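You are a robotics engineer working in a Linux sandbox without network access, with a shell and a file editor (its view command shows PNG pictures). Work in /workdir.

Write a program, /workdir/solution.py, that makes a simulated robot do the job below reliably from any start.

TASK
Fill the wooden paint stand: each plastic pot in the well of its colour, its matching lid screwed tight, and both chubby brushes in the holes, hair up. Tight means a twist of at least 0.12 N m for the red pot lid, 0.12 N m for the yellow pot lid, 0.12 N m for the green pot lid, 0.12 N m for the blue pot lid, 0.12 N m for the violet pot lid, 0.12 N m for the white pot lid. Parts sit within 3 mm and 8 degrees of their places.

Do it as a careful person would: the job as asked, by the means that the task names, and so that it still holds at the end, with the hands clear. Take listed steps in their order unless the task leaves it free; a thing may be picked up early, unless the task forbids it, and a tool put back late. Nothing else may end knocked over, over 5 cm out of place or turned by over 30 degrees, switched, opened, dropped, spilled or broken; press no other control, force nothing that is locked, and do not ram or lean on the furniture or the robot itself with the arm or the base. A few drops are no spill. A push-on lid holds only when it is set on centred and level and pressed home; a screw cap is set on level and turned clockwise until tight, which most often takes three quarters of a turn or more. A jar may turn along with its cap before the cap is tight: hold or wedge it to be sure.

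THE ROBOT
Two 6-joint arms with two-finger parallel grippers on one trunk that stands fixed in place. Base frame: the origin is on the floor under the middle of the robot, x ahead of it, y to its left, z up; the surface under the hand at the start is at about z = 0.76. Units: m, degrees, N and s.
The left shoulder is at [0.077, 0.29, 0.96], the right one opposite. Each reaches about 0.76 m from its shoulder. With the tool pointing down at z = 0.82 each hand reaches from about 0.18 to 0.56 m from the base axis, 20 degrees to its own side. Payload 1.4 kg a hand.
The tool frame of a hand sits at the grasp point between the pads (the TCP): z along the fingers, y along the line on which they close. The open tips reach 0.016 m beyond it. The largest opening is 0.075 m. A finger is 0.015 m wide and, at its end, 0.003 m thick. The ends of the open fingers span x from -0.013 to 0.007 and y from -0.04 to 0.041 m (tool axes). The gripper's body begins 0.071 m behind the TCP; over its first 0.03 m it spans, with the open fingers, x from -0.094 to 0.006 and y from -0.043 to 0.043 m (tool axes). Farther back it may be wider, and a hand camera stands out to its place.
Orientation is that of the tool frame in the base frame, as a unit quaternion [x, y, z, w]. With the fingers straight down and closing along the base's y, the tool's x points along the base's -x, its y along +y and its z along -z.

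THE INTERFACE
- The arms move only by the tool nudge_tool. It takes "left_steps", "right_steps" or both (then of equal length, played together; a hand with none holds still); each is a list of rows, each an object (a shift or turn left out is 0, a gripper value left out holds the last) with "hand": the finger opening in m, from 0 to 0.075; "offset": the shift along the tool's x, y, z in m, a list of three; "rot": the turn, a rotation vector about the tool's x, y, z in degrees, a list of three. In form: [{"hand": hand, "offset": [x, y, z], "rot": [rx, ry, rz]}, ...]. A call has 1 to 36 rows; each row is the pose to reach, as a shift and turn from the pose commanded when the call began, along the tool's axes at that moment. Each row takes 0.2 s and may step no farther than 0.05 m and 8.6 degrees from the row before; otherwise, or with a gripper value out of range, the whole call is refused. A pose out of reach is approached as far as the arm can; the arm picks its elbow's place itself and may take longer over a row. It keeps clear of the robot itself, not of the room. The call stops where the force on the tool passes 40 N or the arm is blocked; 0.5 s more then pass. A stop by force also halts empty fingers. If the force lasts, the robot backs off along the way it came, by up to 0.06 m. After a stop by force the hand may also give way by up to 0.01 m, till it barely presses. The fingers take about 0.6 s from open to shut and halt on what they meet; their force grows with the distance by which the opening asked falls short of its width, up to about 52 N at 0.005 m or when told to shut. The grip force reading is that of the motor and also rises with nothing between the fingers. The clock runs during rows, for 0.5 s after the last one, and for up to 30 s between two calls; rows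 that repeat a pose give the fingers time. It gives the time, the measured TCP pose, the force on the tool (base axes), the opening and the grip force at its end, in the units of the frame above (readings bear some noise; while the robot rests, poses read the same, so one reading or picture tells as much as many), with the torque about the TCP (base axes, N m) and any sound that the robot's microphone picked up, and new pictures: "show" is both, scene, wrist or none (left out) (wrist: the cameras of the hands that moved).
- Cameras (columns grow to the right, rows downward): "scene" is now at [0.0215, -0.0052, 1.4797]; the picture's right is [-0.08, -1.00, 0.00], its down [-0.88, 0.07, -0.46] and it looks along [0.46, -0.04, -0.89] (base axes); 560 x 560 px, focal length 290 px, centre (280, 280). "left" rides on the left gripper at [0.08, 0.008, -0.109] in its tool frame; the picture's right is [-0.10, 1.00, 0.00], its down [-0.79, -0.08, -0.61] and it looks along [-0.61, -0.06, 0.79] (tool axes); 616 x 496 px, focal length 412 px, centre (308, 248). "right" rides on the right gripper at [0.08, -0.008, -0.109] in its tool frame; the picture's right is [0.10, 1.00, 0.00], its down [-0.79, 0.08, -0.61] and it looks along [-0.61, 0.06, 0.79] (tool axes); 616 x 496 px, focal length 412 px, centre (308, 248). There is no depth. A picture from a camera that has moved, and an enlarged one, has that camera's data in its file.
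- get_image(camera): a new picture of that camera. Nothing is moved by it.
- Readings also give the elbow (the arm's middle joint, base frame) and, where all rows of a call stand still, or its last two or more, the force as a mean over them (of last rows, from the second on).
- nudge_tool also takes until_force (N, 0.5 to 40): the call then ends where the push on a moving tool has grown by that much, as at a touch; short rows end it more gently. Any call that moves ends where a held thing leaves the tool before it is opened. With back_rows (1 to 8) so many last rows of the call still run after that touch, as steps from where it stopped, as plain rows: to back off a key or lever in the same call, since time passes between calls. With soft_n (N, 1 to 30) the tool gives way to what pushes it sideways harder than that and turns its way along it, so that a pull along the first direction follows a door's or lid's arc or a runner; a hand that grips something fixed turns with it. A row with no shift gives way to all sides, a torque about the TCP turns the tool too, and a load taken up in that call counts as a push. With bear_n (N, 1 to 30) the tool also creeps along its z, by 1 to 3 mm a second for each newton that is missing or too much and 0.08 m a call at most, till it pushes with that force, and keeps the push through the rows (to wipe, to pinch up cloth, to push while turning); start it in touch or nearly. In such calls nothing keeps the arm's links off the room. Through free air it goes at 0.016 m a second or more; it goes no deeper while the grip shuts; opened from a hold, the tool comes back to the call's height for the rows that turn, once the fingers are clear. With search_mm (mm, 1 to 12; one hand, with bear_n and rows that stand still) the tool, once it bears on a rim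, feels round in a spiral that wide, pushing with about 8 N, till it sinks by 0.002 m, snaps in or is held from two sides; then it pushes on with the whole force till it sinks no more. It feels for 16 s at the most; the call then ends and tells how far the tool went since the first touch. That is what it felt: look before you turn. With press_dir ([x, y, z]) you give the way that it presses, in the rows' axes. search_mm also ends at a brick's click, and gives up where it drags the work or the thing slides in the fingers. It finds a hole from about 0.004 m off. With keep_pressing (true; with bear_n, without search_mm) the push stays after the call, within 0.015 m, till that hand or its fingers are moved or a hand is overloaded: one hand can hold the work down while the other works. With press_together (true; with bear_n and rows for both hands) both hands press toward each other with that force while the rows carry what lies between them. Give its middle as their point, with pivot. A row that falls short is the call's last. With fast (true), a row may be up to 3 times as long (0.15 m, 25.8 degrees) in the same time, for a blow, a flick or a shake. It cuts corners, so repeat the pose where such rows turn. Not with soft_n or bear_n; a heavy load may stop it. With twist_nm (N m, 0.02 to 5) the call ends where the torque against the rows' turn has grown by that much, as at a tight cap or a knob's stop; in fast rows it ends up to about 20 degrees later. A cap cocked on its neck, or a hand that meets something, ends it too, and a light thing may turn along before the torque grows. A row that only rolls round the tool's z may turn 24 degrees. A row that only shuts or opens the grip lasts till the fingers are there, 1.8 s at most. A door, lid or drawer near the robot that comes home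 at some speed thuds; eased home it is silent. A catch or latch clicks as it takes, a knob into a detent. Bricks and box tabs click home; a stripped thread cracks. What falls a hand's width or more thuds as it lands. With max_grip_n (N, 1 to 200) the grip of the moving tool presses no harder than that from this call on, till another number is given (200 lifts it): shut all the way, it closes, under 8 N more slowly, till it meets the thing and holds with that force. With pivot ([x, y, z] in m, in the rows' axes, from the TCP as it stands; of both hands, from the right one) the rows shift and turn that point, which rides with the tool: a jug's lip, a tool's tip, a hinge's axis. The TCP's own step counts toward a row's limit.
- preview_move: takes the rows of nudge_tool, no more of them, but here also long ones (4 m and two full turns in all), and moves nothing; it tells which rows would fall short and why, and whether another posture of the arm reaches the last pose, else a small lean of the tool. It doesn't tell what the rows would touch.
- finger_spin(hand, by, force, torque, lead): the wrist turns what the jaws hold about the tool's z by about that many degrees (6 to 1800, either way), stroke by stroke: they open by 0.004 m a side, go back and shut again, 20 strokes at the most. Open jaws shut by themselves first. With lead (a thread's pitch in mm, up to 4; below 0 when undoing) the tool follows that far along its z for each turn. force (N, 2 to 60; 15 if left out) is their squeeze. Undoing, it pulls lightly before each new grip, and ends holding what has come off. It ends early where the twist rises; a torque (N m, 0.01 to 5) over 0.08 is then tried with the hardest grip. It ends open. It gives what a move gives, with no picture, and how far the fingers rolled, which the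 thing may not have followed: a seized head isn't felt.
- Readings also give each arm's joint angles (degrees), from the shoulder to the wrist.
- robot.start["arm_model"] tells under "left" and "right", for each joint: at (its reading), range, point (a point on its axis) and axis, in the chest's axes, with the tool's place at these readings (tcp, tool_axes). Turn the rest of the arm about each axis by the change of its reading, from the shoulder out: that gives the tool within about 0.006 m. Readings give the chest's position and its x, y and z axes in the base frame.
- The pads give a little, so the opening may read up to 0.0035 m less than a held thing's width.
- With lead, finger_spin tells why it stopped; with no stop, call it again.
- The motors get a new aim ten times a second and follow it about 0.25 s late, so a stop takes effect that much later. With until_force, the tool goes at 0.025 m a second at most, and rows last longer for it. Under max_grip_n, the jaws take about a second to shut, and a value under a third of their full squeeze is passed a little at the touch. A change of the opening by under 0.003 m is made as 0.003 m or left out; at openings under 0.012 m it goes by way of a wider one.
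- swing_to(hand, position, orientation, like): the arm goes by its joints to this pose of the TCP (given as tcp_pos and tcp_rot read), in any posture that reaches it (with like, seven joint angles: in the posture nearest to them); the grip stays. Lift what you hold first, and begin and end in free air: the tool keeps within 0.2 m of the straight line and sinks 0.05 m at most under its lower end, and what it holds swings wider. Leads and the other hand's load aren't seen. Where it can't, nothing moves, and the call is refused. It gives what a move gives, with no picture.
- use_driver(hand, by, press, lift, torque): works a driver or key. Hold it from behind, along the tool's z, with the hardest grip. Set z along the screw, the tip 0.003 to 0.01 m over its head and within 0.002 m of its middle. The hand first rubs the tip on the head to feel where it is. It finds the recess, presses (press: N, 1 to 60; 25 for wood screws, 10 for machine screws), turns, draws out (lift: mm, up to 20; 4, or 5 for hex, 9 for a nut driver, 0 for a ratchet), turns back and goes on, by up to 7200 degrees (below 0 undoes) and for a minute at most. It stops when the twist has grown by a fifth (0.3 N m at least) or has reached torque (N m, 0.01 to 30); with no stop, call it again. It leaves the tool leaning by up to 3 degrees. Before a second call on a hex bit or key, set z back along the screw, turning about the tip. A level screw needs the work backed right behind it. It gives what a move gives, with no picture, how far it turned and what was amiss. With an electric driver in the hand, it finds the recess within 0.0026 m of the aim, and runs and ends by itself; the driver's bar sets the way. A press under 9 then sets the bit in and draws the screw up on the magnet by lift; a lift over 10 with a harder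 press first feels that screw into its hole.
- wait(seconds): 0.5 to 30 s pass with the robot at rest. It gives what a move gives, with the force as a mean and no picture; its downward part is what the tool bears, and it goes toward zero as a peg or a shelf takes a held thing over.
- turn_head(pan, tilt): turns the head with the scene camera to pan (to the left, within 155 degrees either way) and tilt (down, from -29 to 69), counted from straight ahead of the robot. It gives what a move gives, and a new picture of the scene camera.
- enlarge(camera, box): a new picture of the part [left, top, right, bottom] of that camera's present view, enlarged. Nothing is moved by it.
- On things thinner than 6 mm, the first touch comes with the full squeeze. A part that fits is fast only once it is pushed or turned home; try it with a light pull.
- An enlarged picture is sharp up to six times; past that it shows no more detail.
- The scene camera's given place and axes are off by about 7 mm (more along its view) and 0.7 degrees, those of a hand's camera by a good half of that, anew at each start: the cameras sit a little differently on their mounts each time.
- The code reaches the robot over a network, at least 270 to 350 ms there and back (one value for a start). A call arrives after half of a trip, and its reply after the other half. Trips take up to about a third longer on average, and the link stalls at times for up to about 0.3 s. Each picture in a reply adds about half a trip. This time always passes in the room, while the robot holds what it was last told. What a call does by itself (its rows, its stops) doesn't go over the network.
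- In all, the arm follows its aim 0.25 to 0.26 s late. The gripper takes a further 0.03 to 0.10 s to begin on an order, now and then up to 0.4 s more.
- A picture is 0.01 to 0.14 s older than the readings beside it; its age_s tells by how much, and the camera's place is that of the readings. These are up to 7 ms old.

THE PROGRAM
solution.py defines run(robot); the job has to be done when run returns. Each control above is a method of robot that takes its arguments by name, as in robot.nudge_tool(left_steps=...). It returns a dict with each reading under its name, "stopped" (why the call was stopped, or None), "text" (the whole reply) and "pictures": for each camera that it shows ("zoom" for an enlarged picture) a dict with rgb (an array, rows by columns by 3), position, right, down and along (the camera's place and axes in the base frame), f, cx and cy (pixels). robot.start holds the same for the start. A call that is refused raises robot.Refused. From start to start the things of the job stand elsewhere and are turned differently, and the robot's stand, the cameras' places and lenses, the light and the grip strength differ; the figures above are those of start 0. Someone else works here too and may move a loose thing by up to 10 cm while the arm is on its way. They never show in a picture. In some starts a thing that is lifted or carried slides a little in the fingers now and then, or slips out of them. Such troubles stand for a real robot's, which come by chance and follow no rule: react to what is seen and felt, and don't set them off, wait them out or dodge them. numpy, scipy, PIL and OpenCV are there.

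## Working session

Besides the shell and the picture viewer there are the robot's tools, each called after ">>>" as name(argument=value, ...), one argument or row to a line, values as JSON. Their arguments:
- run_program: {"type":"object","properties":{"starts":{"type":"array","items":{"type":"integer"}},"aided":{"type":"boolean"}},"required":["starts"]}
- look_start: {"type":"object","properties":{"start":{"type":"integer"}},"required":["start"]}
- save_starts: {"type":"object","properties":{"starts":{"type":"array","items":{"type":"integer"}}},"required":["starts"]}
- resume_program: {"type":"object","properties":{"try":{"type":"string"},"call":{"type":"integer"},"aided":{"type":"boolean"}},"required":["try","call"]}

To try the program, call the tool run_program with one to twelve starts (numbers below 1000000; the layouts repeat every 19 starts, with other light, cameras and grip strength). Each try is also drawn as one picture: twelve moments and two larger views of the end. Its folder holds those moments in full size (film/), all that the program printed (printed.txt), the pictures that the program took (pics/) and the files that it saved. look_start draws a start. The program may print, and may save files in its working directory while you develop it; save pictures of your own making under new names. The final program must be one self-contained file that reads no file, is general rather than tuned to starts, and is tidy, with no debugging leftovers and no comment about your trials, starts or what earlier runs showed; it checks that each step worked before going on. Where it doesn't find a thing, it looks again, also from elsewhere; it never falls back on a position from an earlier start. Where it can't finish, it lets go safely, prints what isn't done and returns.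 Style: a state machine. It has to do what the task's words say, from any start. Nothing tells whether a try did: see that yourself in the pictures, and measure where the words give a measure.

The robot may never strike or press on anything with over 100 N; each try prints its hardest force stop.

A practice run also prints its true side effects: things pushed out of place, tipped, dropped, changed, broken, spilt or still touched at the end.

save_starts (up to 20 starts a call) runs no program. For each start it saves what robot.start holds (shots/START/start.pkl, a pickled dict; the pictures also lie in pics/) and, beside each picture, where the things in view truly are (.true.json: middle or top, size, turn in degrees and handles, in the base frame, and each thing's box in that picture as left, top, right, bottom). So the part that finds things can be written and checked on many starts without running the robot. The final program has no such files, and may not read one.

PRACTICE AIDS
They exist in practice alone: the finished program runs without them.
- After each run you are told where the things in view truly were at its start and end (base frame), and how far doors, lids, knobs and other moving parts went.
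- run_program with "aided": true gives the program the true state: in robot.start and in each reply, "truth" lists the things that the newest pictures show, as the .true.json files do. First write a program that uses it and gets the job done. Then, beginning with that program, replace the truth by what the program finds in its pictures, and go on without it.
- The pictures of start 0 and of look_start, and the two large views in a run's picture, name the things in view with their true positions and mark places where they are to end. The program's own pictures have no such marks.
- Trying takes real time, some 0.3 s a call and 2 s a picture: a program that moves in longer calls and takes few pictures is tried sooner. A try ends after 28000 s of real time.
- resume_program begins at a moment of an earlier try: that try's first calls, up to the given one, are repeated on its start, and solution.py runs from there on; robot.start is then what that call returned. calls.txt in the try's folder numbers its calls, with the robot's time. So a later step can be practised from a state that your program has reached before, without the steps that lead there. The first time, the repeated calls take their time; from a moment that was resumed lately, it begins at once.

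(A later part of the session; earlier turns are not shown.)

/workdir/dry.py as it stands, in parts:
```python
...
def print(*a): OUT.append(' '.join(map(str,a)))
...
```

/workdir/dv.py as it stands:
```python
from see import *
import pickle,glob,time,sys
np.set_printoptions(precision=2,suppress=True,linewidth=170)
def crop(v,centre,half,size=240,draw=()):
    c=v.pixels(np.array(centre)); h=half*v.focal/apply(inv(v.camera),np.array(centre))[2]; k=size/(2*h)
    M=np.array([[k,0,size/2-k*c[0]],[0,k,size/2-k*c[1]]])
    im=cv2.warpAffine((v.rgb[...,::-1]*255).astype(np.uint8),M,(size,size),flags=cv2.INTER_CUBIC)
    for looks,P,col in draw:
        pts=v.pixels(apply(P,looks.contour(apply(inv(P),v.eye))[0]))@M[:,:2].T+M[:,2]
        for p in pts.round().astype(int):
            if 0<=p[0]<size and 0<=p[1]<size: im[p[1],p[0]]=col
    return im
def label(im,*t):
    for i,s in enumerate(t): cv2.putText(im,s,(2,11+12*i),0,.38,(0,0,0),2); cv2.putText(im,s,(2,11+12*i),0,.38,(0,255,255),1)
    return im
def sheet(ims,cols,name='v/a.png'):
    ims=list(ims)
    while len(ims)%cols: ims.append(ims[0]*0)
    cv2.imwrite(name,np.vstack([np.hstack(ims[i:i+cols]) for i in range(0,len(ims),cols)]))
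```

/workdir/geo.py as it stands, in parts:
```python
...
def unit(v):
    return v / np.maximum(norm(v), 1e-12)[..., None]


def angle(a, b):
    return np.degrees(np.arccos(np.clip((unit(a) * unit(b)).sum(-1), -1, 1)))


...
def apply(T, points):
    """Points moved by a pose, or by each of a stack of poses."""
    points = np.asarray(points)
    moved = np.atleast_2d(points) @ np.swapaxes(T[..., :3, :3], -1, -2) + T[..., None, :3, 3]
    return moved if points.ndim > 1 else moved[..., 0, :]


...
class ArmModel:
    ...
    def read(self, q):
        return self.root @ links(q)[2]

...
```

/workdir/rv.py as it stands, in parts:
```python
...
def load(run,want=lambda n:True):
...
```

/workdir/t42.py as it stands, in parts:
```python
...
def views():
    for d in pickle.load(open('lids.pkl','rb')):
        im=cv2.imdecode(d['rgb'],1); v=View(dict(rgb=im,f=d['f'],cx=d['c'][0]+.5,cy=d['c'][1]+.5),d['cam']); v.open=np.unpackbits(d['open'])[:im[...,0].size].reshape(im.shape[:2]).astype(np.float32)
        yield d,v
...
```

View /workdir/v/a.png

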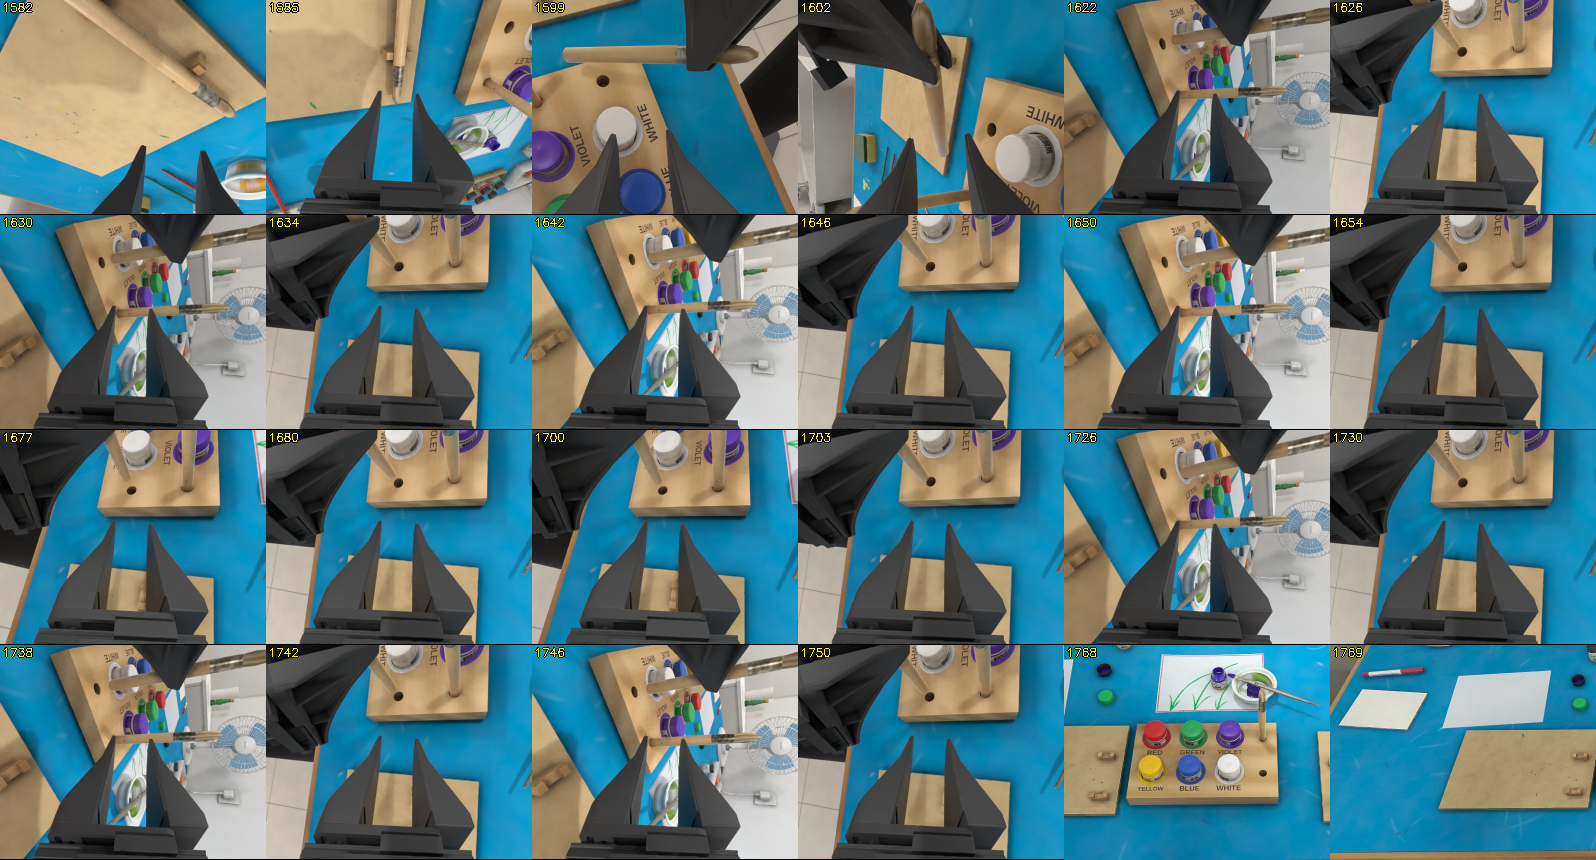

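```bash
cd /workdir && python3 - <<'EOF'
import cv2,numpy as np
from dv import sheet,label
sheet([label(cv2.imread(f'runs/062_start2011/pics/{n}_zoom.png'),str(n)) for n in (1622,1626,1677,1805,1808,1823)],3)
EOF
sed -n '1620,1770p' runs/062_start2011/calls.txt | awk '{printf "%s%s ", ($4=="enlarge"?"["$1"]":""), ($4=="nudge_tool"?".":"")}'
```

```text
. . . . . . .  [1628] .  [1631] . . . . . . . . . . . . . . . . . . . . .  [1654] . .  [1658] . . . . . .  [1666] . .  [1670] . .  [1674] . .  [1678] . . . . . . . . . . . . . . . . [1695] [1696] [1697] . . . . .  [1704] . .  [1708] . .  [1712] . .  [1716] . . . . . . . . . . . . . .  [1732] .  [1735] . . . . . . . . . . . . .  [1750] . .  [1754] . .  [1758] . .  [1762] . . . . . . . . 
```

View /workdir/v/a.png

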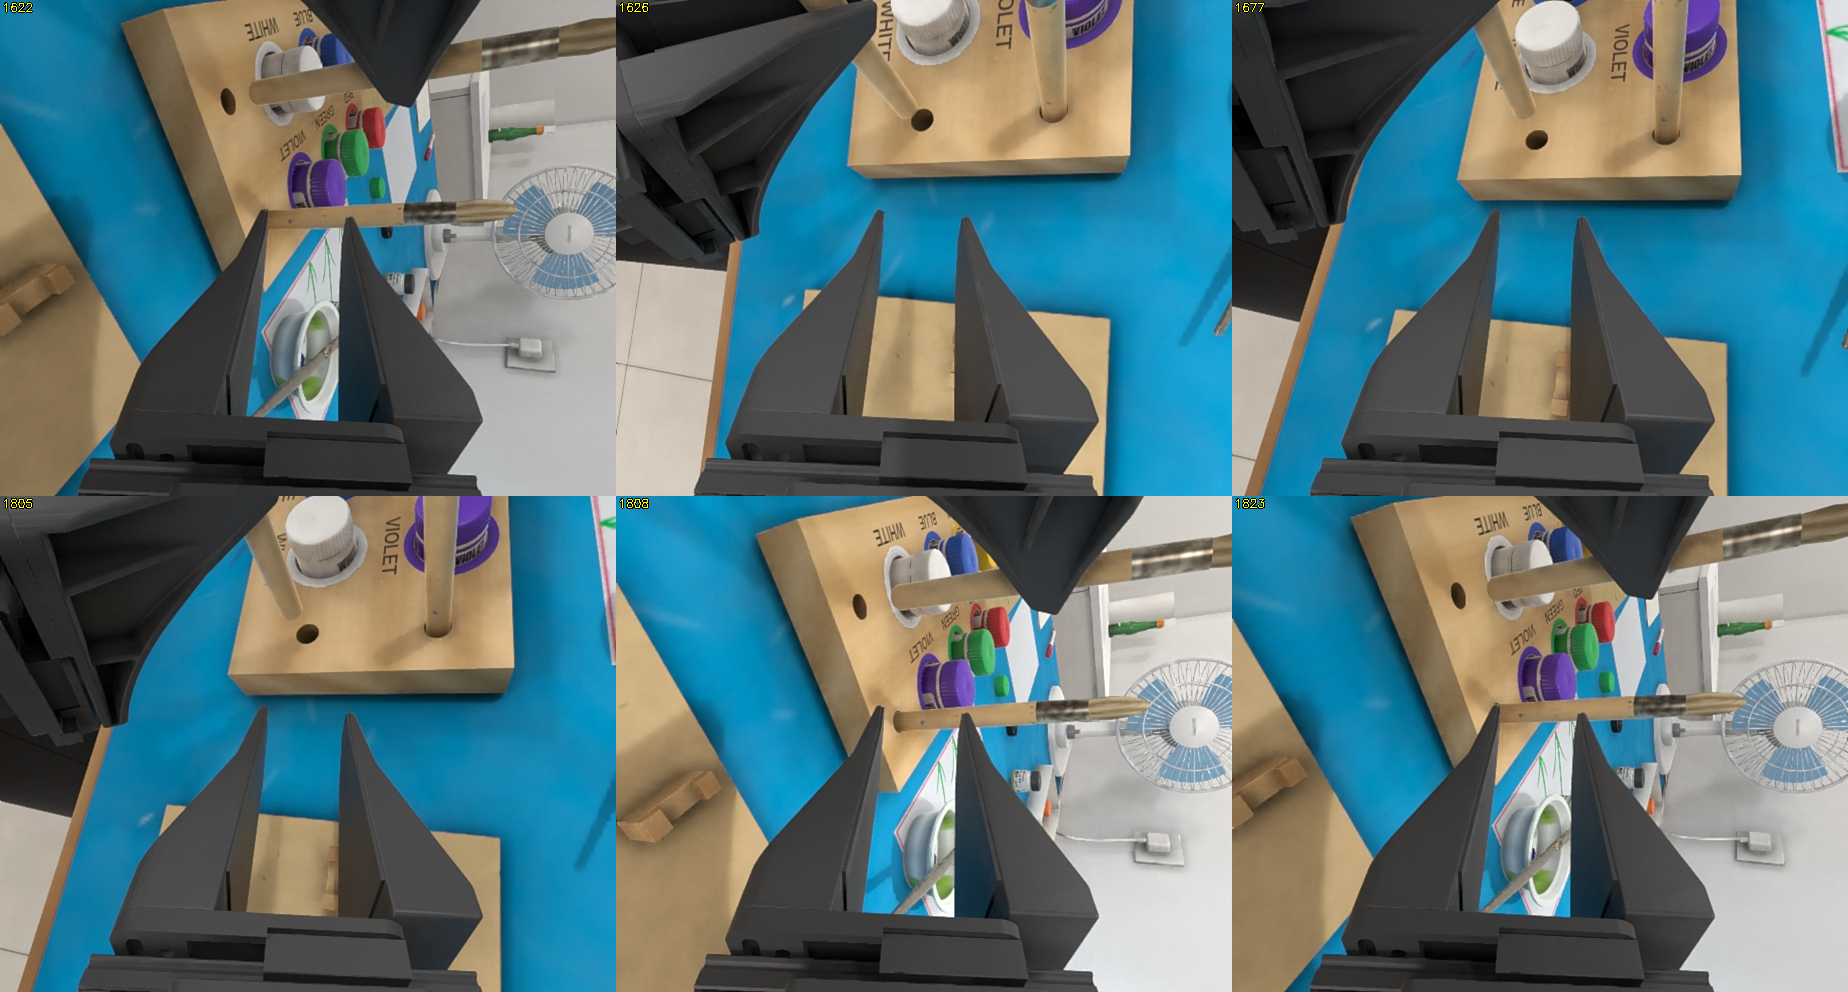

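```bash
cd /workdir && cat > t82.py <<'EOF'
from dv import *
import re
rows=[]; A=[]
for d in sorted(glob.glob('runs/059_*')+glob.glob('runs/06[01]_*')):
    log=open(d+'/log.txt').read().split('\n'); C=pickle.load(open(d+'/cases.pkl','rb')); V=pickle.load(open(d+'/views.pkl','rb'))
    ins={int(m[1]):m[2] for l in log if (m:=re.match(r'  #(\d+) INSERT \w+ chubby brush (\w+)',l))}
    first=min([int(m[1]) for l in log if (m:=re.match(r'#(\d+) plant_brush',l))],default=9999)
    an={int(m[1]):'FAILED' not in l for l in log if (m:=re.match(r'  #(\d+) anchor',l))}
    for n,ok in an.items():
        if n>first and n in V: c=V[n][0]; A.append((angle(apply(c,unit(np.array([-.3,0,.95])))*0+c[:3,:3]@unit(np.array([-.3,0,.95])),-Z),ok))
    for c in C:
        if c[0]=='find_near' and c[3][0]=='brush' and len(c[1])==2 and all(n in an for n in c[1]):
            p=c[5][0][:3,3]; e=[(k[:3,3]-p)*[1,1,0] for k in c[2]]; a=angle(*e); a=90-abs(90-a)
            nx=[k for k in ins if 0<k-max(c[1])<24]
            rows.append((round(a),ins[nx[0]] if nx else '-',d[-12:],c[1],None if not c[6] else ((p-c[6][0])*1e3).round(1)))
for r in sorted(rows,key=lambda r:r[0]):
    if r[0]<35 or r[1]!='True': print(*r)
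print(len(rows)); A=np.array(A)
for lo in (30,40,50,60): k=(A[:,0]>=lo)&(A[:,0]<lo+10); print(lo+5,k.sum(),(1-A[k,1]).sum())
EOF
python3 t82.py
```

```text
0 - 059_start159 [1690, 1698] [ 2.3 -1.4 -2.5]
0 True 059_start159 [1707, 1715] [ 0.7 -0.4 -1.5]
0 False 060_start162 [1442, 1445] [ 1.7 -0.6  0.1]
0 True 060_start162 [1471, 1474] [ 0.5  0.3 -2.3]
0 False 060_start166 [1427, 1435] [-0.8  0.1 -1.5]
0 - 060_start170 [1503, 1506] [ 1.7 -7.2 -3.6]
0 False 060_start170 [1515, 1518] [ 1.2 -3.9 -3.1]
0 True 060_start171 [1578, 1586] [ 1.4 -0.3 -3.1]
1 False 060_start166 [1456, 1464] [ 0.3 -1.2 -2.5]
20 True 060_start160 [1380, 1383] [-0.8  0.3 -2.1]
30 True 060_start167 [1276, 1279] [-0.5  0.  -1.2]
38 - 061_start177 [1590, 1593] [ 3.  -0.8 -2.5]
50 False 059_start154 [1330, 1334] [-2.4  0.1 -1.7]
50 False 060_start170 [1564, 1568] [ 1.   1.1 -0.2]
53 False 060_start166 [1503, 1507] [-0.8 -0.  -1.6]
55 False 059_start155 [1461, 1464] [ 0.6 -0.2 -1.6]
62 - 059_start152 [1753, 1757] [-3.2 -0.7 -2. ]
65 - 060_start165 [1975, 1979] [ 0.9 -0.  -1.9]
70 False 060_start163 [1554, 1558] [ 0.3  0.2 -1.7]
76 False 060_start166 [1553, 1557] [-1.   0.3 -1.6]
76 - 060_start166 [1574, 1578] [-0.7  0.7 -2.3]
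78 False 060_start166 [1523, 1527] [-0.6  0.1 -1.9]
86
35 28 0.0
45 48 3.0
55 81 0.0
65 58 1.0
```

```bash
cd /workdir && cmp solution.py old/v14/solution.py && echo same && wc -l solution.py geo.py plan.py hand.py see.py job.py && grep -n "def views_of_brush" -A70 job.py && grep -n "def way_to_see" -A60 job.py
```

```text
same
  2061 solution.py
   224 geo.py
   192 plan.py
   238 hand.py
   522 see.py
   885 job.py
  4122 total
282:    def views_of_brush(self, arm, brush, home, eye, exact=True):
283-        """Two views of an upright brush and its hole: from another side than an eye's, and from a third.
284-
285-        They are set right by the stand; unless they have to be exact, they also serve if it is hidden.
286-        """
287-        hole = home[:3, 3] * [1, 1, 0] + STAND_TOP * Z
288-        stand_end = apply(self.table.stand, box((-0.06, -0.115, 0.002), (0.06, -0.08, 0.002))[::2])
289-        handle = apply(brush.pose, np.linspace(-0.05, 0.03, 6)[:, None] * Z)
290-        points, views = np.r_[handle, hole + circle(0.025, 0.002, 4), stand_end], []
291-        for _ in range(4):
292-            arm.travel(self.way_to_see(arm, brush, points, eye, arm.tool, (35, 45, 55, 65)))
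293-            view = self.look(arm, hole + box((-0.07, -0.07, -0.01), (0.07, 0.07, 0.13)))
294-            error, eye = self.anchor(view.behind([*self.done, brush])), view.eye
295-            if error is not None:
296-                view.camera = error @ view.camera
297-            if error is not None or not exact:
298-                views.append(view.of(brush, self.done))
299-            if len(views) == 2:
300-                self.park(arm)
301-                return views
302-        raise Trouble('the stand is not where it was')
303-
304-    def review(self, view):
305-        """Forgets the things in the stand that a view no longer shows as well as they were seen there."""
306-        for thing, merit in list(self.done.items()):
307-            if find_home([view.of(thing, self.done)], thing, thing.pose)[1] < merit - 0.15:
308-                print(f'trouble: the {thing} has left its place')
309-                del self.done[thing]
310-                thing.pose = None
311-
312-    def confirm(self, areas):
313-        """Confirms the things where they were, in views of level areas; forgets those that are gone."""
314-        table = self.table
315-        planted = [brush for brush in table.placed() if brush.kind == 'brush' and brush.pose[2, 2] > 0.9]
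316-        for thing in table.placed(*self.done, *planted, *(arm.load for arm in self.arms)):
317-            view = min(areas, key=lambda area: norm(area[1].mean(0) - thing.pose[:3, 3]))[0]
318-            place, merit = find_at(view, thing, thing.mark, table.floor_under, thing.pose)
319-            table.note(thing, place if credit(thing, merit) > 0.03 else None)
320-
321-    def search(self, areas):
322-        """Seeks the things whose places are not known, in views of level areas."""
323-        for colour, group in self.table.paints.items():
324-            lost = [thing for thing in group if thing.pose is None]
325-            if colour in self.covered and len(lost) == len(group):
326-                kinds = ['jar'] if colour in self.tight else ['jar', 'pot', 'lid']
327-                found = self.candidates(areas, [Thing(kind, colour, None) for kind in kinds])
328-                if found:
329-                    kinds = ['jar'] if max(found, key=found.get).kind == 'jar' else ['pot', 'lid']
330-                    group[:] = lost = [Thing(kind, colour, None) for kind in kinds]
331-            self.assign(lost, areas)
332-        self.assign([brush for brush in self.table.brushes if brush.pose is None], areas)
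333-
334-    def candidates(self, areas, sought):
335-        """Matches for things of one colour where no known thing is, and how believable each is."""
336-        found = {}
337-        for (view, corners), kind in product(areas, sorted({thing.kind for thing in sought})):
338-            for seed in seeds(view, Thing(kind, sought[0].colour, None), corners.min(0), corners.max(0)):
339-                if not self.table.taken(seed):
340-                    thing = Thing(kind, sought[0].colour, None)
341-                    thing.pose, merit = find_at(view, thing, seed, self.table.floor_under)
342-                    if credit(thing, merit) > 0 and not any(map(thing.overlaps, self.table.placed())):
343-                        doubt = sum(str(other) == str(thing) and other.distance(thing.pose[:3, 3]) < 0.02 for other in self.barren)
344-                        found[thing] = credit(thing, merit) - 0.12 * doubt
345-        return {thing: belief for thing, belief in found.items() if belief > 0}
346-
347-    def assign(self, lost, areas):
348-        """Gives one or two lost things the matches that are the most believable together."""
349-        found, kinds = self.candidates(areas, lost), Counter(thing.kind for thing in lost)
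350-        choices = [*combinations(found, 1), *((a, b) for a, b in combinations(found, 2) if not a.overlaps(b))]
351-        choices = [matches for matches in choices if not Counter(match.kind for match in matches) - kinds]
352-        for match in max(choices, key=lambda matches: sum(map(found.get, matches)), default=()):
180:    def way_to_see(self, arm, thing, points, eye, near, tilts):
181-        """A way, if any, to see some points at a thing from another side than an eye does, with the arm close to a pose."""
182-        target, mount, ways, obstacles = points.mean(0), arm.model.mount, directions(tilts, 15), self.obstacles(arm)
183-        sight = pose(along(CLEAR_SIGHT, np.zeros(3))[:3, :3], mount[:3, 3])
184-        tools = along(-ways, target)[:, None] @ SPINS[::2] @ shift(-0.21 * Z) @ inv(sight)
185-        open_air = in_sight(points, target + 0.21 * ways, [obstacle for obstacle in obstacles if obstacle is not thing])
186-        seen = open_air[:, None] * self.cameras[arm.side].shows(mount, hand_parts(arm.opening)[:5], apply(inv(tools), points))
187-        across = np.cross(ways, thing.pose[:3, 2])
188-        if thing.kind == 'brush':
189-            apart = 90 - np.abs(90 - angle(across, np.cross(eye - target, thing.pose[:3, 2])))
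190-            sides = ramp(apart, 10, 55) * ramp(norm(across), 0.4, 0.85)
191-        else:
192-            sides = ramp(angle(ways, eye - target), 10, 38) * ramp(norm(across), 0, 0.45)
193-        merits = self.varied(4 * seen.mean(-1) + 2 * sides[:, None] - 0.3 * norm(arm.model.joints(tools) - arm.model.joints(near)))
194-        usable = (arm.model.margin(tools) > 4) & (seen.mean(-1) > 0.4)
195-        tools, merits = tools[usable], merits[usable]
196-        for first in range(0, len(tools), 100):
197-            batch = np.argsort(-merits)[first:first + 100]
198-            room = arm.room(tools[batch], obstacles, BOARD, 0.04)
199-            best = np.argsort(-merits[batch] - 0.7 * ramp(room, 0.022, 0.04))
200-            for tool in tools[batch][best][room[best] > 0.022][:8]:
201-                path = arm.way_to(tool, obstacles, 0.014)
202-                if path is not None:
203-                    return path
204-
205-    def anchor(self, view):
206-        """How far a view's camera is off, by the stand that it shows; None if that is not where it should be."""
207-        seen = find_stand(view, self.table.stand, 0.03, spread(0.003, [0.3, 0.3, 0.6]))
208-        if seen is not None and norm(seen[:3, 3] - self.table.stand[:3, 3]) < 0.015:
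209-            return self.table.stand @ inv(seen)
210-
211-    def missed(self, thing):
212-        """Forgets a thing that a close look does not show, unless it is felt in a hand; gives the trouble."""
213-        if not self.holder(thing):
214-            self.barren.append(Thing(thing.kind, thing.colour, thing.pose))
215-            thing.pose = None
216-        return Trouble(f'the {thing} is not seen where it should be')
217-
218-    def find_resting(self, views, thing):
219-        """Updates where a thing rests, if close views show it; tells whether they do."""
220-        place, merit = find_again(views, thing)
221-        for mate in self.table.paints.get(thing.colour, []):
222-            if mate is not thing and not self.holder(mate) and merit < 0.8:
223-                mates_place, mates_merit = find_on(views, mate, [thing.mark], thing.bottom())
224-                if mates_merit > max(merit + 0.18, 0.75):
225-                    mate.pose, thing.pose = mates_place, None
226-                    raise Trouble(f'what was taken for the {thing} is the {mate}')
227-        if merit < CLOSE_MERIT[thing.kind]:
228-            return False
229-        place = right_way_up(views[0], place) if thing.kind == 'lid' else place
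230-        stands = thing.kind != 'brush' and angle(place[:3, 2], Z) < 7
231-        self.table.note(thing, aligned(thing.pose, shift(place[:3, 3]) if stands else place))
232-        return True
233-
234-    def find_held(self, views, holder, leeway, fan=93):
235-        """Updates where a thing is in a hand, if close views show it; gives the merit, 0 if they do not."""
236-        thing = holder.load
237-        holder.check_grip(thing)
238-        place, merit = find_near(views, thing, holder.load_pose, leeway, holder.tool, fan)
239-        if merit < HELD_MERIT:
240-            return 0
```

```bash
cd /workdir && sed -n 1,181p job.py
```

```text
from see import *

# ---------------------------------------------------------------- what is known of the table

STRIP_HALF = 0.12
USUAL_MERIT = {'pot': 0.88, 'lid': 0.92, 'jar': 0.86, 'brush': 0.84}


def credit(thing, merit):
    """Above 0 where a match in a wide view is good enough to be believed."""
    return merit - USUAL_MERIT[thing.kind] + 0.26


def stands_at(thing, spot):
    return norm(thing.pose[:3, 3] - spot[:3, 3]) < 0.02 and angle(thing.pose[:3, 2], Z) < 10


class Table:
    """The stand and the things of the job. The bench is the place where the stand was first seen."""

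    def __init__(self, stand):
        self.bench = self.stand = stand
        self.paints = {colour: [Thing('pot', colour, None), Thing('lid', colour, None)] for colour in WELLS}
        self.brushes = [Thing('brush', 'chubby', None) for _ in HOLES]
        self.rests = {}

    def things(self):
        return [thing for group in (*self.paints.values(), self.brushes) for thing in group]

    def placed(self, *but):
        return [thing for thing in self.things() if thing.pose is not None and thing not in but]

    def block(self):
        """The stand as a solid."""
        return Solid(apply(self.stand, box((*-STAND_HALF, TABLE - STAND_TOP), (*STAND_HALF, 0))))

    def obstacles(self, *but):
        """The trunk, the stand, whatever lies beyond the things of the job, the brushes' rests and those things."""
        farthest = max([0.09] + [apply(inv(self.bench), thing.pose[:3, 3])[0] for thing in self.placed()])
        clutter = Solid(apply(self.bench, box((farthest + 0.045, -0.7, -0.03), (0.7, 0.7, 0.012))))
        return [TRUNK, self.block(), clutter, *(rest for pair in self.rests.values() for rest in pair), *self.placed(*but)]

    def may_be_propped(self, thing, place):
        """Whether a thing can lie on rests at a place: only a brush does, where one was first seen."""
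        gaps = [rest.distance(place[:3, 3]) for pair in self.rests.values() for rest in pair]
        return thing.kind == 'brush' and (len(self.rests) < len(self.brushes) or min(gaps) < 0.03)

    def floor_under(self, view, thing, place):
        """The height of what a thing rests on: the stand, a wooden board, rests on that or, also if it leans, the table."""
        if (np.abs(apply(inv(self.stand), place[:3, 3])[:2]) < STAND_HALF).all():
            return STAND_TOP
        around = circle(0.03, BOARD) + place[:3, 3] * [1, 1, 0]
        off_stand = self.block().distance(view.at_height(around, STAND_TOP)) > 0.003
        wood, table = (view.sample(view.like(paint), view.pixels(around[None]))[0, off_stand].sum() for paint in ('wood', 'table'))
        if wood < max(table, 8) or askew(place) > 9:
            return TABLE
        return ON_RESTS - thing.radius if self.may_be_propped(thing, place) else BOARD

    def note(self, thing, place):
        """Records where a thing rests; under a brush that lies high there are two wooden rests."""
        thing.pose = place
        if place is not None and self.may_be_propped(thing, place) and abs(place[2, 3] - ON_RESTS) < 0.007:
            frame = pose(np.array([place[:3, 2], np.cross(Z, place[:3, 2]), Z]).T, place[:3, 3] * [1, 1, 0])
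            rest = box((-0.005, -0.015, TABLE), (0.005, 0.015, 0.782))
            self.rests[thing] = [Solid(apply(frame, rest + x * X)) for x in (-0.061, 0.019)]

    def taken(self, point, *but):
        """Whether a known thing is at a point."""
        return any(thing.distance(point) < 0.006 for thing in self.placed(*but))

    def homes(self, thing):
        """The places in the stand that are meant for a thing."""
        if thing.kind == 'brush':
            return [self.stand @ shift([*hole, -SIZES['brush'][1] - HOLE_DEPTH]) for hole in HOLES]
        return [self.stand @ shift([*WELLS[thing.colour], -SIZES['pot'][1] - WELL_DEPTH])]

    def strip(self):
        """Places on the free strip of the table between the boards, and how handy each is."""
        front = np.clip(0.26 - self.bench[0, 3], -0.135, -0.115)
        xs, ys = front + np.arange(0, 0.21, 0.04), np.linspace(-STRIP_HALF, STRIP_HALF, 25)
        ways = np.array(list(product(xs, ys, [TABLE - STAND_TOP])))
        places = self.bench @ shift(ways)
        free = self.block().distance(places[:, :3, 3] + 0.01 * Z) > 0.035
        return places[free], front - ways[free, 0]

    def spot(self, thing, wanted_y):
        """A pose for a thing to stand on the free strip."""
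        places, handy = self.strip()
        places = places @ shift(-SIZES[thing.kind][1] * Z)
        room = np.min([other.distance(places[:, :3, 3]) for other in self.placed(thing)], 0, initial=1)
        return places[(handy + 10 * np.minimum(room, 0.075) - np.abs(places[:, 1, 3] - wanted_y)).argmax()]


# ---------------------------------------------------------------- the job

LID_SET, LID_TIGHT, NECK_DEPTH = 0.019, 0.015, 0.006
TABLE_TURN, AIR_TURN = 520, 150
STOP_TWIST, SLIP_TWIST = 0.42, 0.27
PLANTED_MERIT, HELD_MERIT = 0.45, 0.35
CLOSE_MERIT = {'pot': 0.52, 'lid': 0.58, 'jar': 0.44, 'brush': 0.5}
SURE_MERIT = {'pot': 0.55, 'lid': 0.84, 'jar': 0.5}
PUSH = np.linspace(0.1, 1, 8)[:, None] * [0, 0, -3.5]
RUB = PUSH[-1] + (np.sin(np.radians(np.arange(45, 361, 45)))[:, None] * circle(1.8, 0, 6)[:3, None]).reshape(-1, 3)
BESIDE = 0.002 * np.array([(0, 0), (0, 0), (1, 0), (-1, 0), (0, 1), (0, -1)])
PATIENCE = 12
HEAD_LEEWAY = spread(0.01, [0.7, 0.7, 1.4])
TOP_TILTS, SIDE_TILTS = (0, 15, 30, 45, 55), (30, 45, 60, 75, 90)
CLEAR_SIGHT = np.array([-0.3, 0, 0.95])
CALIBRATION_VIEWS = [(0, 0, 0, 0.27), (70, 15, 60, 0.24), (0, 25, 0, 0.21),
                     (-70, 15, -60, 0.24), (0, 15, 90, 0.19), (20, 15, -90, 0.19)]


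class Job:
    def __init__(self, robot):
        self.robot = robot
        readings = dict(robot.start)
        self.arms = left, right = [Arm(robot, side, readings) for side in ('left', 'right')]
        left.other, right.other = right, left
        self.cameras = {name: Camera(robot, name) for name in ('scene', 'left', 'right')}
        self.table = self.head = self.task = None
        self.calibrated, self.covered, self.tight, self.done = set(), set(), set(), {}
        self.troubles, self.barren, self.widths = Counter(), [], {'pot': [], 'lid': []}
        self.dice = np.random.default_rng(0)

    def holder(self, thing):
        return next((arm for arm in self.arms if arm.load is thing), None)

    def obstacles(self, arm):
        """What an arm has to keep clear of, the other arm included."""
        for each in self.arms:
            if each.load:
                each.load.pose = each.load_pose
        return (self.table.obstacles(arm.load) if self.table else [TRUNK]) + arm.other.solids()

    def travel(self, arm, goal):
        arm.travel(arm.way_to(goal, self.obstacles(arm)))

    def park(self, arm):
        arm.park(self.obstacles(arm))

    def park_both(self):
        """An empty hand goes first, unless only the other one has a free way."""
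        for arm in sorted(self.arms, key=lambda arm: (arm.way_to_rest(self.obstacles(arm)) is None, arm.load is not None)):
            self.park(arm)

    def varied(self, merits):
        """The merits, shaken up after trouble so that another way gets its turn."""
        return merits + 0.12 * min(self.troubles[self.task], 4) * self.dice.random(merits.shape)

    # ------------------------------------------------------------ looking

    def view(self, name, camera, around, arms, parts):
        """A view, enlarged around some points, in which some arms and parts hide what lies behind them."""
        depth = 1 if around is None else apply(inv(camera), around.mean(0))[2] + 0.005
        limbs = [filled(part, 0.008) for arm in arms for part in arm.parts()]
        limbs = [points[(0.02 < ahead) & (ahead < depth)] for points in limbs for ahead in [apply(inv(camera), points)[:, 2]]]
        return self.cameras[name].view(camera, around, [part for part in parts + limbs if len(part) > 2])

    def look(self, arm, around=None):
        arm.settle()
        return self.view(arm.side, arm.camera, around, [arm.other], arm.parts()[:5])

    def look_down(self, around):
        return self.view('scene', self.head, around, self.arms, [TRUNK.corners])

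    def look_at(self, arm, thing, margin):
        return self.look(arm, (apply(thing.pose, thing.outline())[:, None] + circle(margin, 0, 4)).reshape(-1, 3))

    def go_over(self, arm, point, yaw, lean, toward, height):
        """Brings a camera over a point, or as near as the arm can."""
        root = arm.model.root[:3, 3]
        bearing = np.degrees(np.arctan2(*(point - root)[1::-1]))
        tool = spin(bearing + toward) @ spin(-lean, Y) @ spin(yaw - toward) @ pose(DOWN)
        sight = apply(tool, unit(CLEAR_SIGHT))
        tool = shift(point + sight * height / sight[2] - apply(tool, arm.model.mount[:3, 3])) @ tool
        while arm.model.margin(tool) < 4 and norm(tool[:2, 3] - root[:2]) > 0.2:
            tool[:2, 3] += 0.01 * unit(root[:2] - tool[:2, 3])
        self.travel(arm, tool)

    def way_to_see(self, arm, thing, points, eye, near, tilts):
        """A way, if any, to see some points at a thing from another side than an eye does, with the arm close to a pose."""
```

```bash
cd /workdir && sed -n 234,283p job.py; echo ......; sed -n 352,620p job.py
```

```text
    def find_held(self, views, holder, leeway, fan=93):
        """Updates where a thing is in a hand, if close views show it; gives the merit, 0 if they do not."""
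        thing = holder.load
        holder.check_grip(thing)
        place, merit = find_near(views, thing, holder.load_pose, leeway, holder.tool, fan)
        if merit < HELD_MERIT:
            return 0
        thing.pose = aligned(holder.load_pose, place)
        return merit

    def measure_load(self, arm):
        """Checks the grip and sees how the load sits in it; in doubt, or if it is seen end on, the other hand looks how it leans.

        A brush lies in line with the hand's camera, which cannot tell how it has turned.
        """
        thing, helper, shifts = arm.load, arm.other, [0.002, 0.001, 0.002]
        arm.check_grip(thing)
        thing.pose = arm.load_pose
        if thing.kind == 'brush':
            return
        view = self.look_at(arm, thing, 0.01)
        merit = self.find_held([view], arm, spread(shifts, [1, 5, 1]))
        place, axis = thing.pose, thing.pose[:3, 2]
        end_on = abs(angle(axis, view.eye - place[:3, 3]) - 90) > 70
        if merit < SURE_MERIT[thing.kind] or angle(axis, arm.load_pose[:3, 2]) > 10 or end_on:
            path = self.way_to_see(helper, thing, thing.spots(), view.eye, helper.tool, SIDE_TILTS)
            if path is not None:
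                helper.travel(path)
                if self.find_held([self.look_at(helper, thing, 0.025), view], arm, spread(0.005, 3)):
                    arm.grip = inv(arm.tool) @ thing.pose
                    self.find_held([view], arm, spread(shifts, 1), fan=1)
                    place = thing.pose
                self.park(helper)
        thing.pose, arm.grip = place, inv(arm.tool) @ place

    def pot_hangs_on(self, arm):
        """Sees if the lid in a hand has taken hold of its pot and lifted it; then the load is a jar."""
        lid = Thing('lid', arm.load.colour, arm.load_pose)
        pot = Thing('pot', lid.colour, lid.pose @ shift(-(LID_SET + LID_TIGHT) / 2 * Z))
        view = self.look_at(arm, pot, 0.015).behind([lid])
        guesses = lid.pose @ along(directions([0, 5], 4), np.zeros(3)) @ inv(lid.pose) @ pot.pose
        if max(fit([view], looks_of(pot), guess, spread(0.001, 2), reach=0.002)[1] for guess in guesses) < 0.55:
            return False
        arm.grip = arm.grip @ shift(-LID_TIGHT * Z)
        arm.load = Thing('jar', lid.colour, arm.load_pose)
        self.table.paints[lid.colour] = [arm.load]
        return True

    def views_of_brush(self, arm, brush, home, eye, exact=True):
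        """Two views of an upright brush and its hole: from another side than an eye's, and from a third.
......
        for match in max(choices, key=lambda matches: sum(map(found.get, matches)), default=()):
            self.table.note(next(thing for thing in lost if thing.kind == match.kind and thing.pose is None), match.pose)

    # ------------------------------------------------------------ getting a thing into the right grip

    def rate_at(self, arm, thing, place, grasps, *but):
        """Merit of each grasp, at each spin, of a thing that stands at a place."""
        on_strip = abs(apply(inv(self.table.bench), place[:3, 3])[1]) < STRIP_HALF + 0.005
        floor = TABLE if on_strip else np.clip(Thing(thing.kind, None, place).bottom(), TABLE, BOARD)
        return rate(arm.model, place @ SPINS @ grasps[:, None], thing.opening, self.table.obstacles(thing, *but), floor)

    def rate_load(self, arm, place, *but):
        return self.rate_at(arm, arm.load, place, inv(arm.grip)[None], *but)[0]

    def take(self, arm, thing, tool, find, tilts):
        """Looks at a thing from two sides and grips it close to a planned pose, unless the looks disagree."""
        grasp, back = inv(thing.pose) @ tool, shift(-APPROACH * Z)

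        def turned():
            return angle((thing.pose @ grasp)[:3, :3].T, tool[:3, :3].T).max()

        arm.set_opening(thing.opening)
        arm.travel(self.way_to_see(arm, thing, thing.spots(), apply(tool @ back, arm.model.mount[:3, 3]), tool @ back, tilts))
        aside = [view for view in [self.look_at(arm, thing, 0.025)] if find([view])]
        if turned() > 25:
            return False
        seen = thing.pose
        self.travel(arm, arm.within_reach(pose(tool[:3, :3], apply(seen, grasp[:3, 3])) @ back))
        if not find([self.look_at(arm, thing, 0.012 if aside else 0.025), *aside]):
            raise self.missed(thing)
        if aside and norm((thing.pose - seen)[:3, 3]) > 0.025:
            thing.pose = seen
            return False
        if turned() > 12 or (not self.holder(thing) and (thing.pose @ grasp)[2, 3] < tool[2, 3] - 0.006):
            return False
        goal = arm.within_reach(thing.pose @ grasp)
        arm.glide(goal @ shift(-0.035 * Z), 0.02)
        arm.glide(goal)
        arm.shut_on(thing)
        return True

    def pick_up(self, thing, prospects):
        grasps, merits = GRASPS[thing.kind]
        eyes = apply(thing.pose @ SPINS @ grasps[:, None], CAMERA_FROM_TOOL - APPROACH * Z)
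        seen = in_sight(thing.spots(), eyes.reshape(-1, 3), [TRUNK, *self.table.placed(thing)]).mean(1).reshape(eyes.shape[:2])
        totals = [self.rate_at(arm, thing, thing.pose, grasps) + (merits + prospects[arm])[:, None] for arm in self.arms]
        totals = self.varied(totals + 1.5 * seen)
        if not np.isfinite(totals.max()):
            self.missed(thing)
            raise Trouble(f'no hand can get at the {thing}')
        side, grasp, spun = np.unravel_index(totals.argmax(), totals.shape)
        arm, tool = self.arms[side], thing.pose @ SPINS[spun] @ grasps[grasp]
        self.park(arm.other)
        if self.take(arm, thing, tool, lambda views: self.find_resting(views, thing), TOP_TILTS):
            self.feel_end(arm)
            arm.move(shift(0.04 * Z) @ arm.aim, 0.008)
            self.measure_load(arm)

    def feel_end(self, arm):
        """The ends of the white jar look alike, but a lid is wider than a pot."""
        thing = arm.load
        if thing.kind in self.widths:
            self.widths[thing.kind].append(arm.opening)
        elif thing.colour == 'white':
            by_lid = arm.opening > np.mean([np.median(widths) for widths in self.widths.values()])
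            if by_lid != (apply(inv(arm.grip), 0.009 * Z)[2] > 0.004):
                arm.grip = arm.grip @ pose(DOWN, sum(SIZES['jar'][1:]) * Z)

    def meet(self, giver, prospects, sweep=0):
        """The free hand grips what the other one holds, in the air, where that one can turn it through a sweep."""
        taker, thing = giver.other, giver.load
        grasps, merits = GRASPS[thing.kind]
        merits, spins = merits + prospects, SPINS[::2]
        held = inv(giver.grip)
        solids = [Solid(apply(held, part)) for part in hand_parts(giver.opening)]
        tools = (spins @ grasps[np.isfinite(merits), None]).reshape(-1, 4, 4)
        gaps = np.min([clearance(tools @ shift(-back * Z), hand_outline(opening), solids, -1)
                       for back, opening in ((0, giver.opening), (0, thing.opening), (0.03, thing.opening))], 0)
        merits = np.repeat(merits[np.isfinite(merits)], len(spins)) + np.where(gaps > 0.003, 2 * ramp(gaps, 0, 0.012), -np.inf)
        best = np.argsort(-merits)[:60]
        tools, merits = tools[best], merits[best]
        x, obstacles = self.table.bench[0, 3], self.table.obstacles(thing)
        points = np.array(list(product((x - 0.12, x - 0.06, x), (-0.03, 0, 0.03), (0.87, 0.9, 0.94, 0.98, 1.03))))
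        places = (along(directions(range(0, 181, 30), 30), points[:, None])[:, :, None] @ spins).reshape(-1, 4, 4)
        swept = spin(-np.arange(0, sweep + 1, 30.0)) @ held
        for tool in swept:
            places = places[(giver.model.margin(places @ tool) > 3) & (apply(places @ tool, WRIST_FROM_TOOL)[:, 2] > 0.88)]
        for tool in swept:
            places = places[giver.room(places @ tool, obstacles, BOARD) > 0.015]
        aims = places[:, None] @ tools
        wrists = apply(aims, WRIST_FROM_TOOL)
        margins = np.minimum(taker.model.margin(aims), giver.model.margin(places[:, None] @ swept).min(1, keepdims=True))
        behind = taker.model.margin(aims @ shift(-APPROACH * Z))
        apart = taker.sign * (wrists - apply(places @ held, WRIST_FROM_TOOL)[:, None])[..., 1]
        ease = ramp(margins, 3, 12) + ramp(behind, -4, 1) + ramp(apart, 0.1, 0.35)
        totals = self.varied(merits + 2 * ease - 4 * ramp(places[:, None, 2, 3], 0.85, 1.03) ** 2)
        totals[(margins < 3) | (behind < -4) | (apart < 0.12) | (wrists[..., 2] < 0.88)] = -np.inf
        for i, j in zip(*np.unravel_index(np.argsort(-totals, axis=None)[:1000], totals.shape)):
            way = aims[i, j] @ shift([0 * Z, -APPROACH * Z])
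            if np.isfinite(totals[i, j]) and taker.room(way, obstacles, BOARD).min() > 0.018:
                if taker.room(way, [Solid(part) for part in link_parts(giver.model.frames(places[i] @ held), BERTH)]).min() > 0.01:
                    break
        else:
            raise Trouble(f'the hands cannot meet at the {thing}')
        self.park(taker)
        self.travel(giver, places[i] @ held)
        thing.pose = giver.load_pose
        leeway = spread(0.005, 3)
        if not self.take(taker, thing, thing.pose @ tools[j], lambda views: self.find_held(views, giver, leeway), SIDE_TILTS):
            giver.grip = inv(giver.tool) @ thing.pose
            raise Trouble(f'the {thing} has turned in the {giver.side} hand')

    def hover(self, arm, goal, *but, height=HOVER, unveil=False):
        """Brings the load over a goal, a brush from the side; gives the goal, spun to suit.

        To unveil the goal, the load keeps as far aside as it takes for the hand's camera to see past it.
        """
        tools = goal @ SPINS @ inv(arm.grip)
        merits = self.rate_load(arm, goal, *but) - 0.03 * norm(arm.model.joints(tools) - arm.joints)
        best = self.varied(merits + np.abs(tools[:, 1, 2]) * (arm.load.kind == 'brush')).argmax()
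        down = (tools[best] @ arm.model.mount)[:3, 1]
        aside = unveil * max(0.034 - 0.06 * down[2], 0) * unit(down * [1, 1, 0])
        self.park(arm.other)
        self.travel(arm, shift(height * Z + aside) @ tools[best])
        return goal @ SPINS[best]

    def set_down(self, arm, goal):
        goal = self.hover(arm, goal, height=0.025)
        self.measure_load(arm)
        if not arm.load_upright:
            raise Trouble(f'the {arm.load} has turned in the {arm.side} hand')
        arm.glide(shift(0.003 * Z) @ aligned(arm.load_pose, goal) @ inv(arm.grip))
        arm.press(0.008)
        arm.release()

    def bring(self, thing, goal, *but):
        """Gets a thing into a hand that can set it at a goal, by way of the table or the other hand if need be."""
        grasps = GRASPS[thing.kind][0]
        for _ in range(7):
            holder = self.holder(thing)
            if holder and not holder.holds_hair and self.rate_load(holder, goal, *but).max() > 0.5:
                return holder
            spot = self.table.spot(thing, 0)
            final = {arm: self.rate_at(arm, thing, goal, grasps, *but).max(1) for arm in self.arms}
            staged = thing.kind == 'brush' or (not holder and stands_at(thing, spot))
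            interim = {arm: -np.inf if staged else self.rate_at(arm, thing, spot, grasps).max(1) for arm in self.arms}
            leaves_top_free = grasps[:, 2, 2] * (thing.kind != 'brush') - 30 * grasps[:, 2, 3] * (thing.kind == 'pot')
            prospects = {arm: np.maximum(2 * final[arm] - 0.5, np.maximum(interim[arm], leaves_top_free - 3)) for arm in self.arms}
            if not holder:
                self.pick_up(thing, prospects)
            elif not staged and self.rate_load(holder, spot).max() > 0.5:
                self.set_down(holder, spot)
            else:
                self.meet(holder, prospects[holder.other])
                holder.release()
                self.park(holder)
                self.measure_load(holder.other)
        raise Trouble(f'no grip on the {thing} suits its place')

    def land(self, arm, goal):
        """Brings the load's foot to a pose; the joints stick and slip, so that may take several approaches."""
        foot = SIZES[arm.load.kind][1] * Z
        for count in range(4):
            if count:
                arm.move(shift(0.016 * Z) @ arm.aim, 0.005)
            arm.glide(goal @ inv(arm.grip), 0.005)
            if norm((apply(arm.load_pose, foot) - apply(goal, foot))[:2]) < 0.0009:
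                break

    def insert(self, arm, goal, depth, beside):
        """Lowers the load to a goal of which the last depth lies in or over another part; tells if it went home, else lifts it.

        It aims beside the goal by so much along the line of sight, which pictures tell worst, and across it.
        """
        if arm.holds_hair or not arm.load_upright:
            return False
        goal, ahead = aligned(arm.load_pose, goal), unit(arm.camera[:3, 2] * [1, 1, 0])

        def height():
            return arm.load_pose[2, 3] - goal[2, 3]

        self.land(arm, shift(beside @ [ahead, np.cross(Z, ahead)] + (depth + 0.004) * Z) @ goal)
        arm.press(height() - depth + 0.005)
        touch = arm.aim
        arm.bear(touch, PUSH)
        if depth > NECK_DEPTH and height() > depth - 0.004:
            arm.bear(touch, RUB)
        if height() < depth - 0.002:
            arm.move(shift(-(depth + 0.003) * Z) @ touch, 0.0025)
        arm.check_grip(arm.load)
        if -0.007 < height() < min(depth / 3, 0.005):
            return True
        arm.move(shift(0.025 * Z) @ touch, 0.005)
        return False

    def twirl(self, arm, lid, stroke, grasp):
        """Turns a lid in strokes, pressing so that its pot stays; a jar that turns as a whole soon walks off."""
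        turned, first = 0, lid.pose
        while True:
            arm.glide(lid.pose @ stroke[0] @ grasp, 0.006)
            arm.shut_on(lid)
            held, centre = inv(lid.pose @ stroke[0]) @ arm.tool, shift(arm.load_pose[:3, 3])
            arm.press(0.025)
            for part in np.array_split(stroke[1:], (len(stroke) + 8) // 10):
                arm.go(shift(-0.028 * Z) @ centre @ part @ held)
                turned += STROKE_STEP * len(part)
                lid.pose = shift(arm.load_pose[:3, 3])
                if turned > TABLE_TURN or (turned > 150 and norm((lid.pose - first)[:2, 3]) > 0.012):
                    return arm.move(arm.tool, 0.005)
            arm.move(arm.tool, 0.005)
            arm.load = None
            arm.set_opening(lid.opening)
            arm.go(shift(0.012 * Z) @ lid.pose @ stroke[::-1] @ grasp)

    def wring(self, arm, helper):
        """Turns a lid through one stroke while the helper holds the pot and feels the twist; tells if it came tight."""
        helper.settle()
        axis, start, idle = arm.load_pose, arm.aim, helper.torque
        turned, twists = 0, [0]
        while turned < AIR_TURN:
            turned += 3 if twists[-1] < SLIP_TWIST else 1.5
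            arm.go([axis @ spin(-turned) @ inv(axis) @ start])
            helper.check_grip(helper.load)
            twists.append(abs(helper.torque - idle))
            if twists[-1] > STOP_TWIST or min(twists[-10:]) > SLIP_TWIST:
                return True
        arm.set_opening(helper.load.opening)
        arm.go(axis @ spin(np.arange(-turned, 10, STROKE_STEP)) @ inv(axis) @ start)
        arm.glide(axis @ inv(arm.grip))
        arm.set_opening(0)
        arm.check_grip(helper.load)
        return False

    # ------------------------------------------------------------ states: each gives the next one

    def set_up(self):
        """Finds the stand, whose place sets the frame of all later measures."""
        self.park_both()
        pan, tilt = [(0, 60), (15, 52), (-15, 66)][self.troubles[None] % 3]
        head = camera_pose(self.robot.turn_head(pan=pan, tilt=tilt)['pictures']['scene'])
        middle = shift([0.48, 0, STAND_TOP])
        view = self.cameras['scene'].view(head, apply(middle, box((-0.23, -0.25, 0), (0.23, 0.25, 0))))
        rough = spot_stand(view, middle, 0.3, range(-30, 31, 6))
        self.cameras['scene'].balance(view, rough)
        seen = find_stand(view, rough, 0.03, HEAD_LEEWAY)
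        if seen is None:
            raise Trouble('the stand is not seen')
        stand = aligned(seen, shift(view.at_height(seen[:3, 3], STAND_TOP)))
        self.table, self.head = Table(stand), stand @ inv(seen) @ head
        return self.survey

    def survey(self):
        """Looks the table over with the head."""
        self.park_both()
        for arm in self.arms:
            if arm.load and arm.load.kind == 'lid' and arm.load.colour in self.covered:
                self.pot_hangs_on(arm)
        table = self.table
        corners = [apply(table.bench, box((-0.2, y - 0.2, 0), (0.16, y + 0.2, 0))) for y in (0, 0.36, -0.36)]
        areas = [(self.look_down(around), around) for around in corners]
        seen = find_stand(areas[0][0], table.stand, 0.12, HEAD_LEEWAY)
        if seen is not None:
            stand = aligned(seen, shift(areas[0][0].at_height(seen[:3, 3], STAND_TOP)))
            if norm(apply(stand, circle(0.1)) - apply(table.stand, circle(0.1))).max() > 0.003:
                for thing in self.done:
                    thing.pose = stand @ inv(table.stand) @ thing.pose
                table.stand = stand
            self.review(areas[0][0])
        self.confirm(areas)
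```

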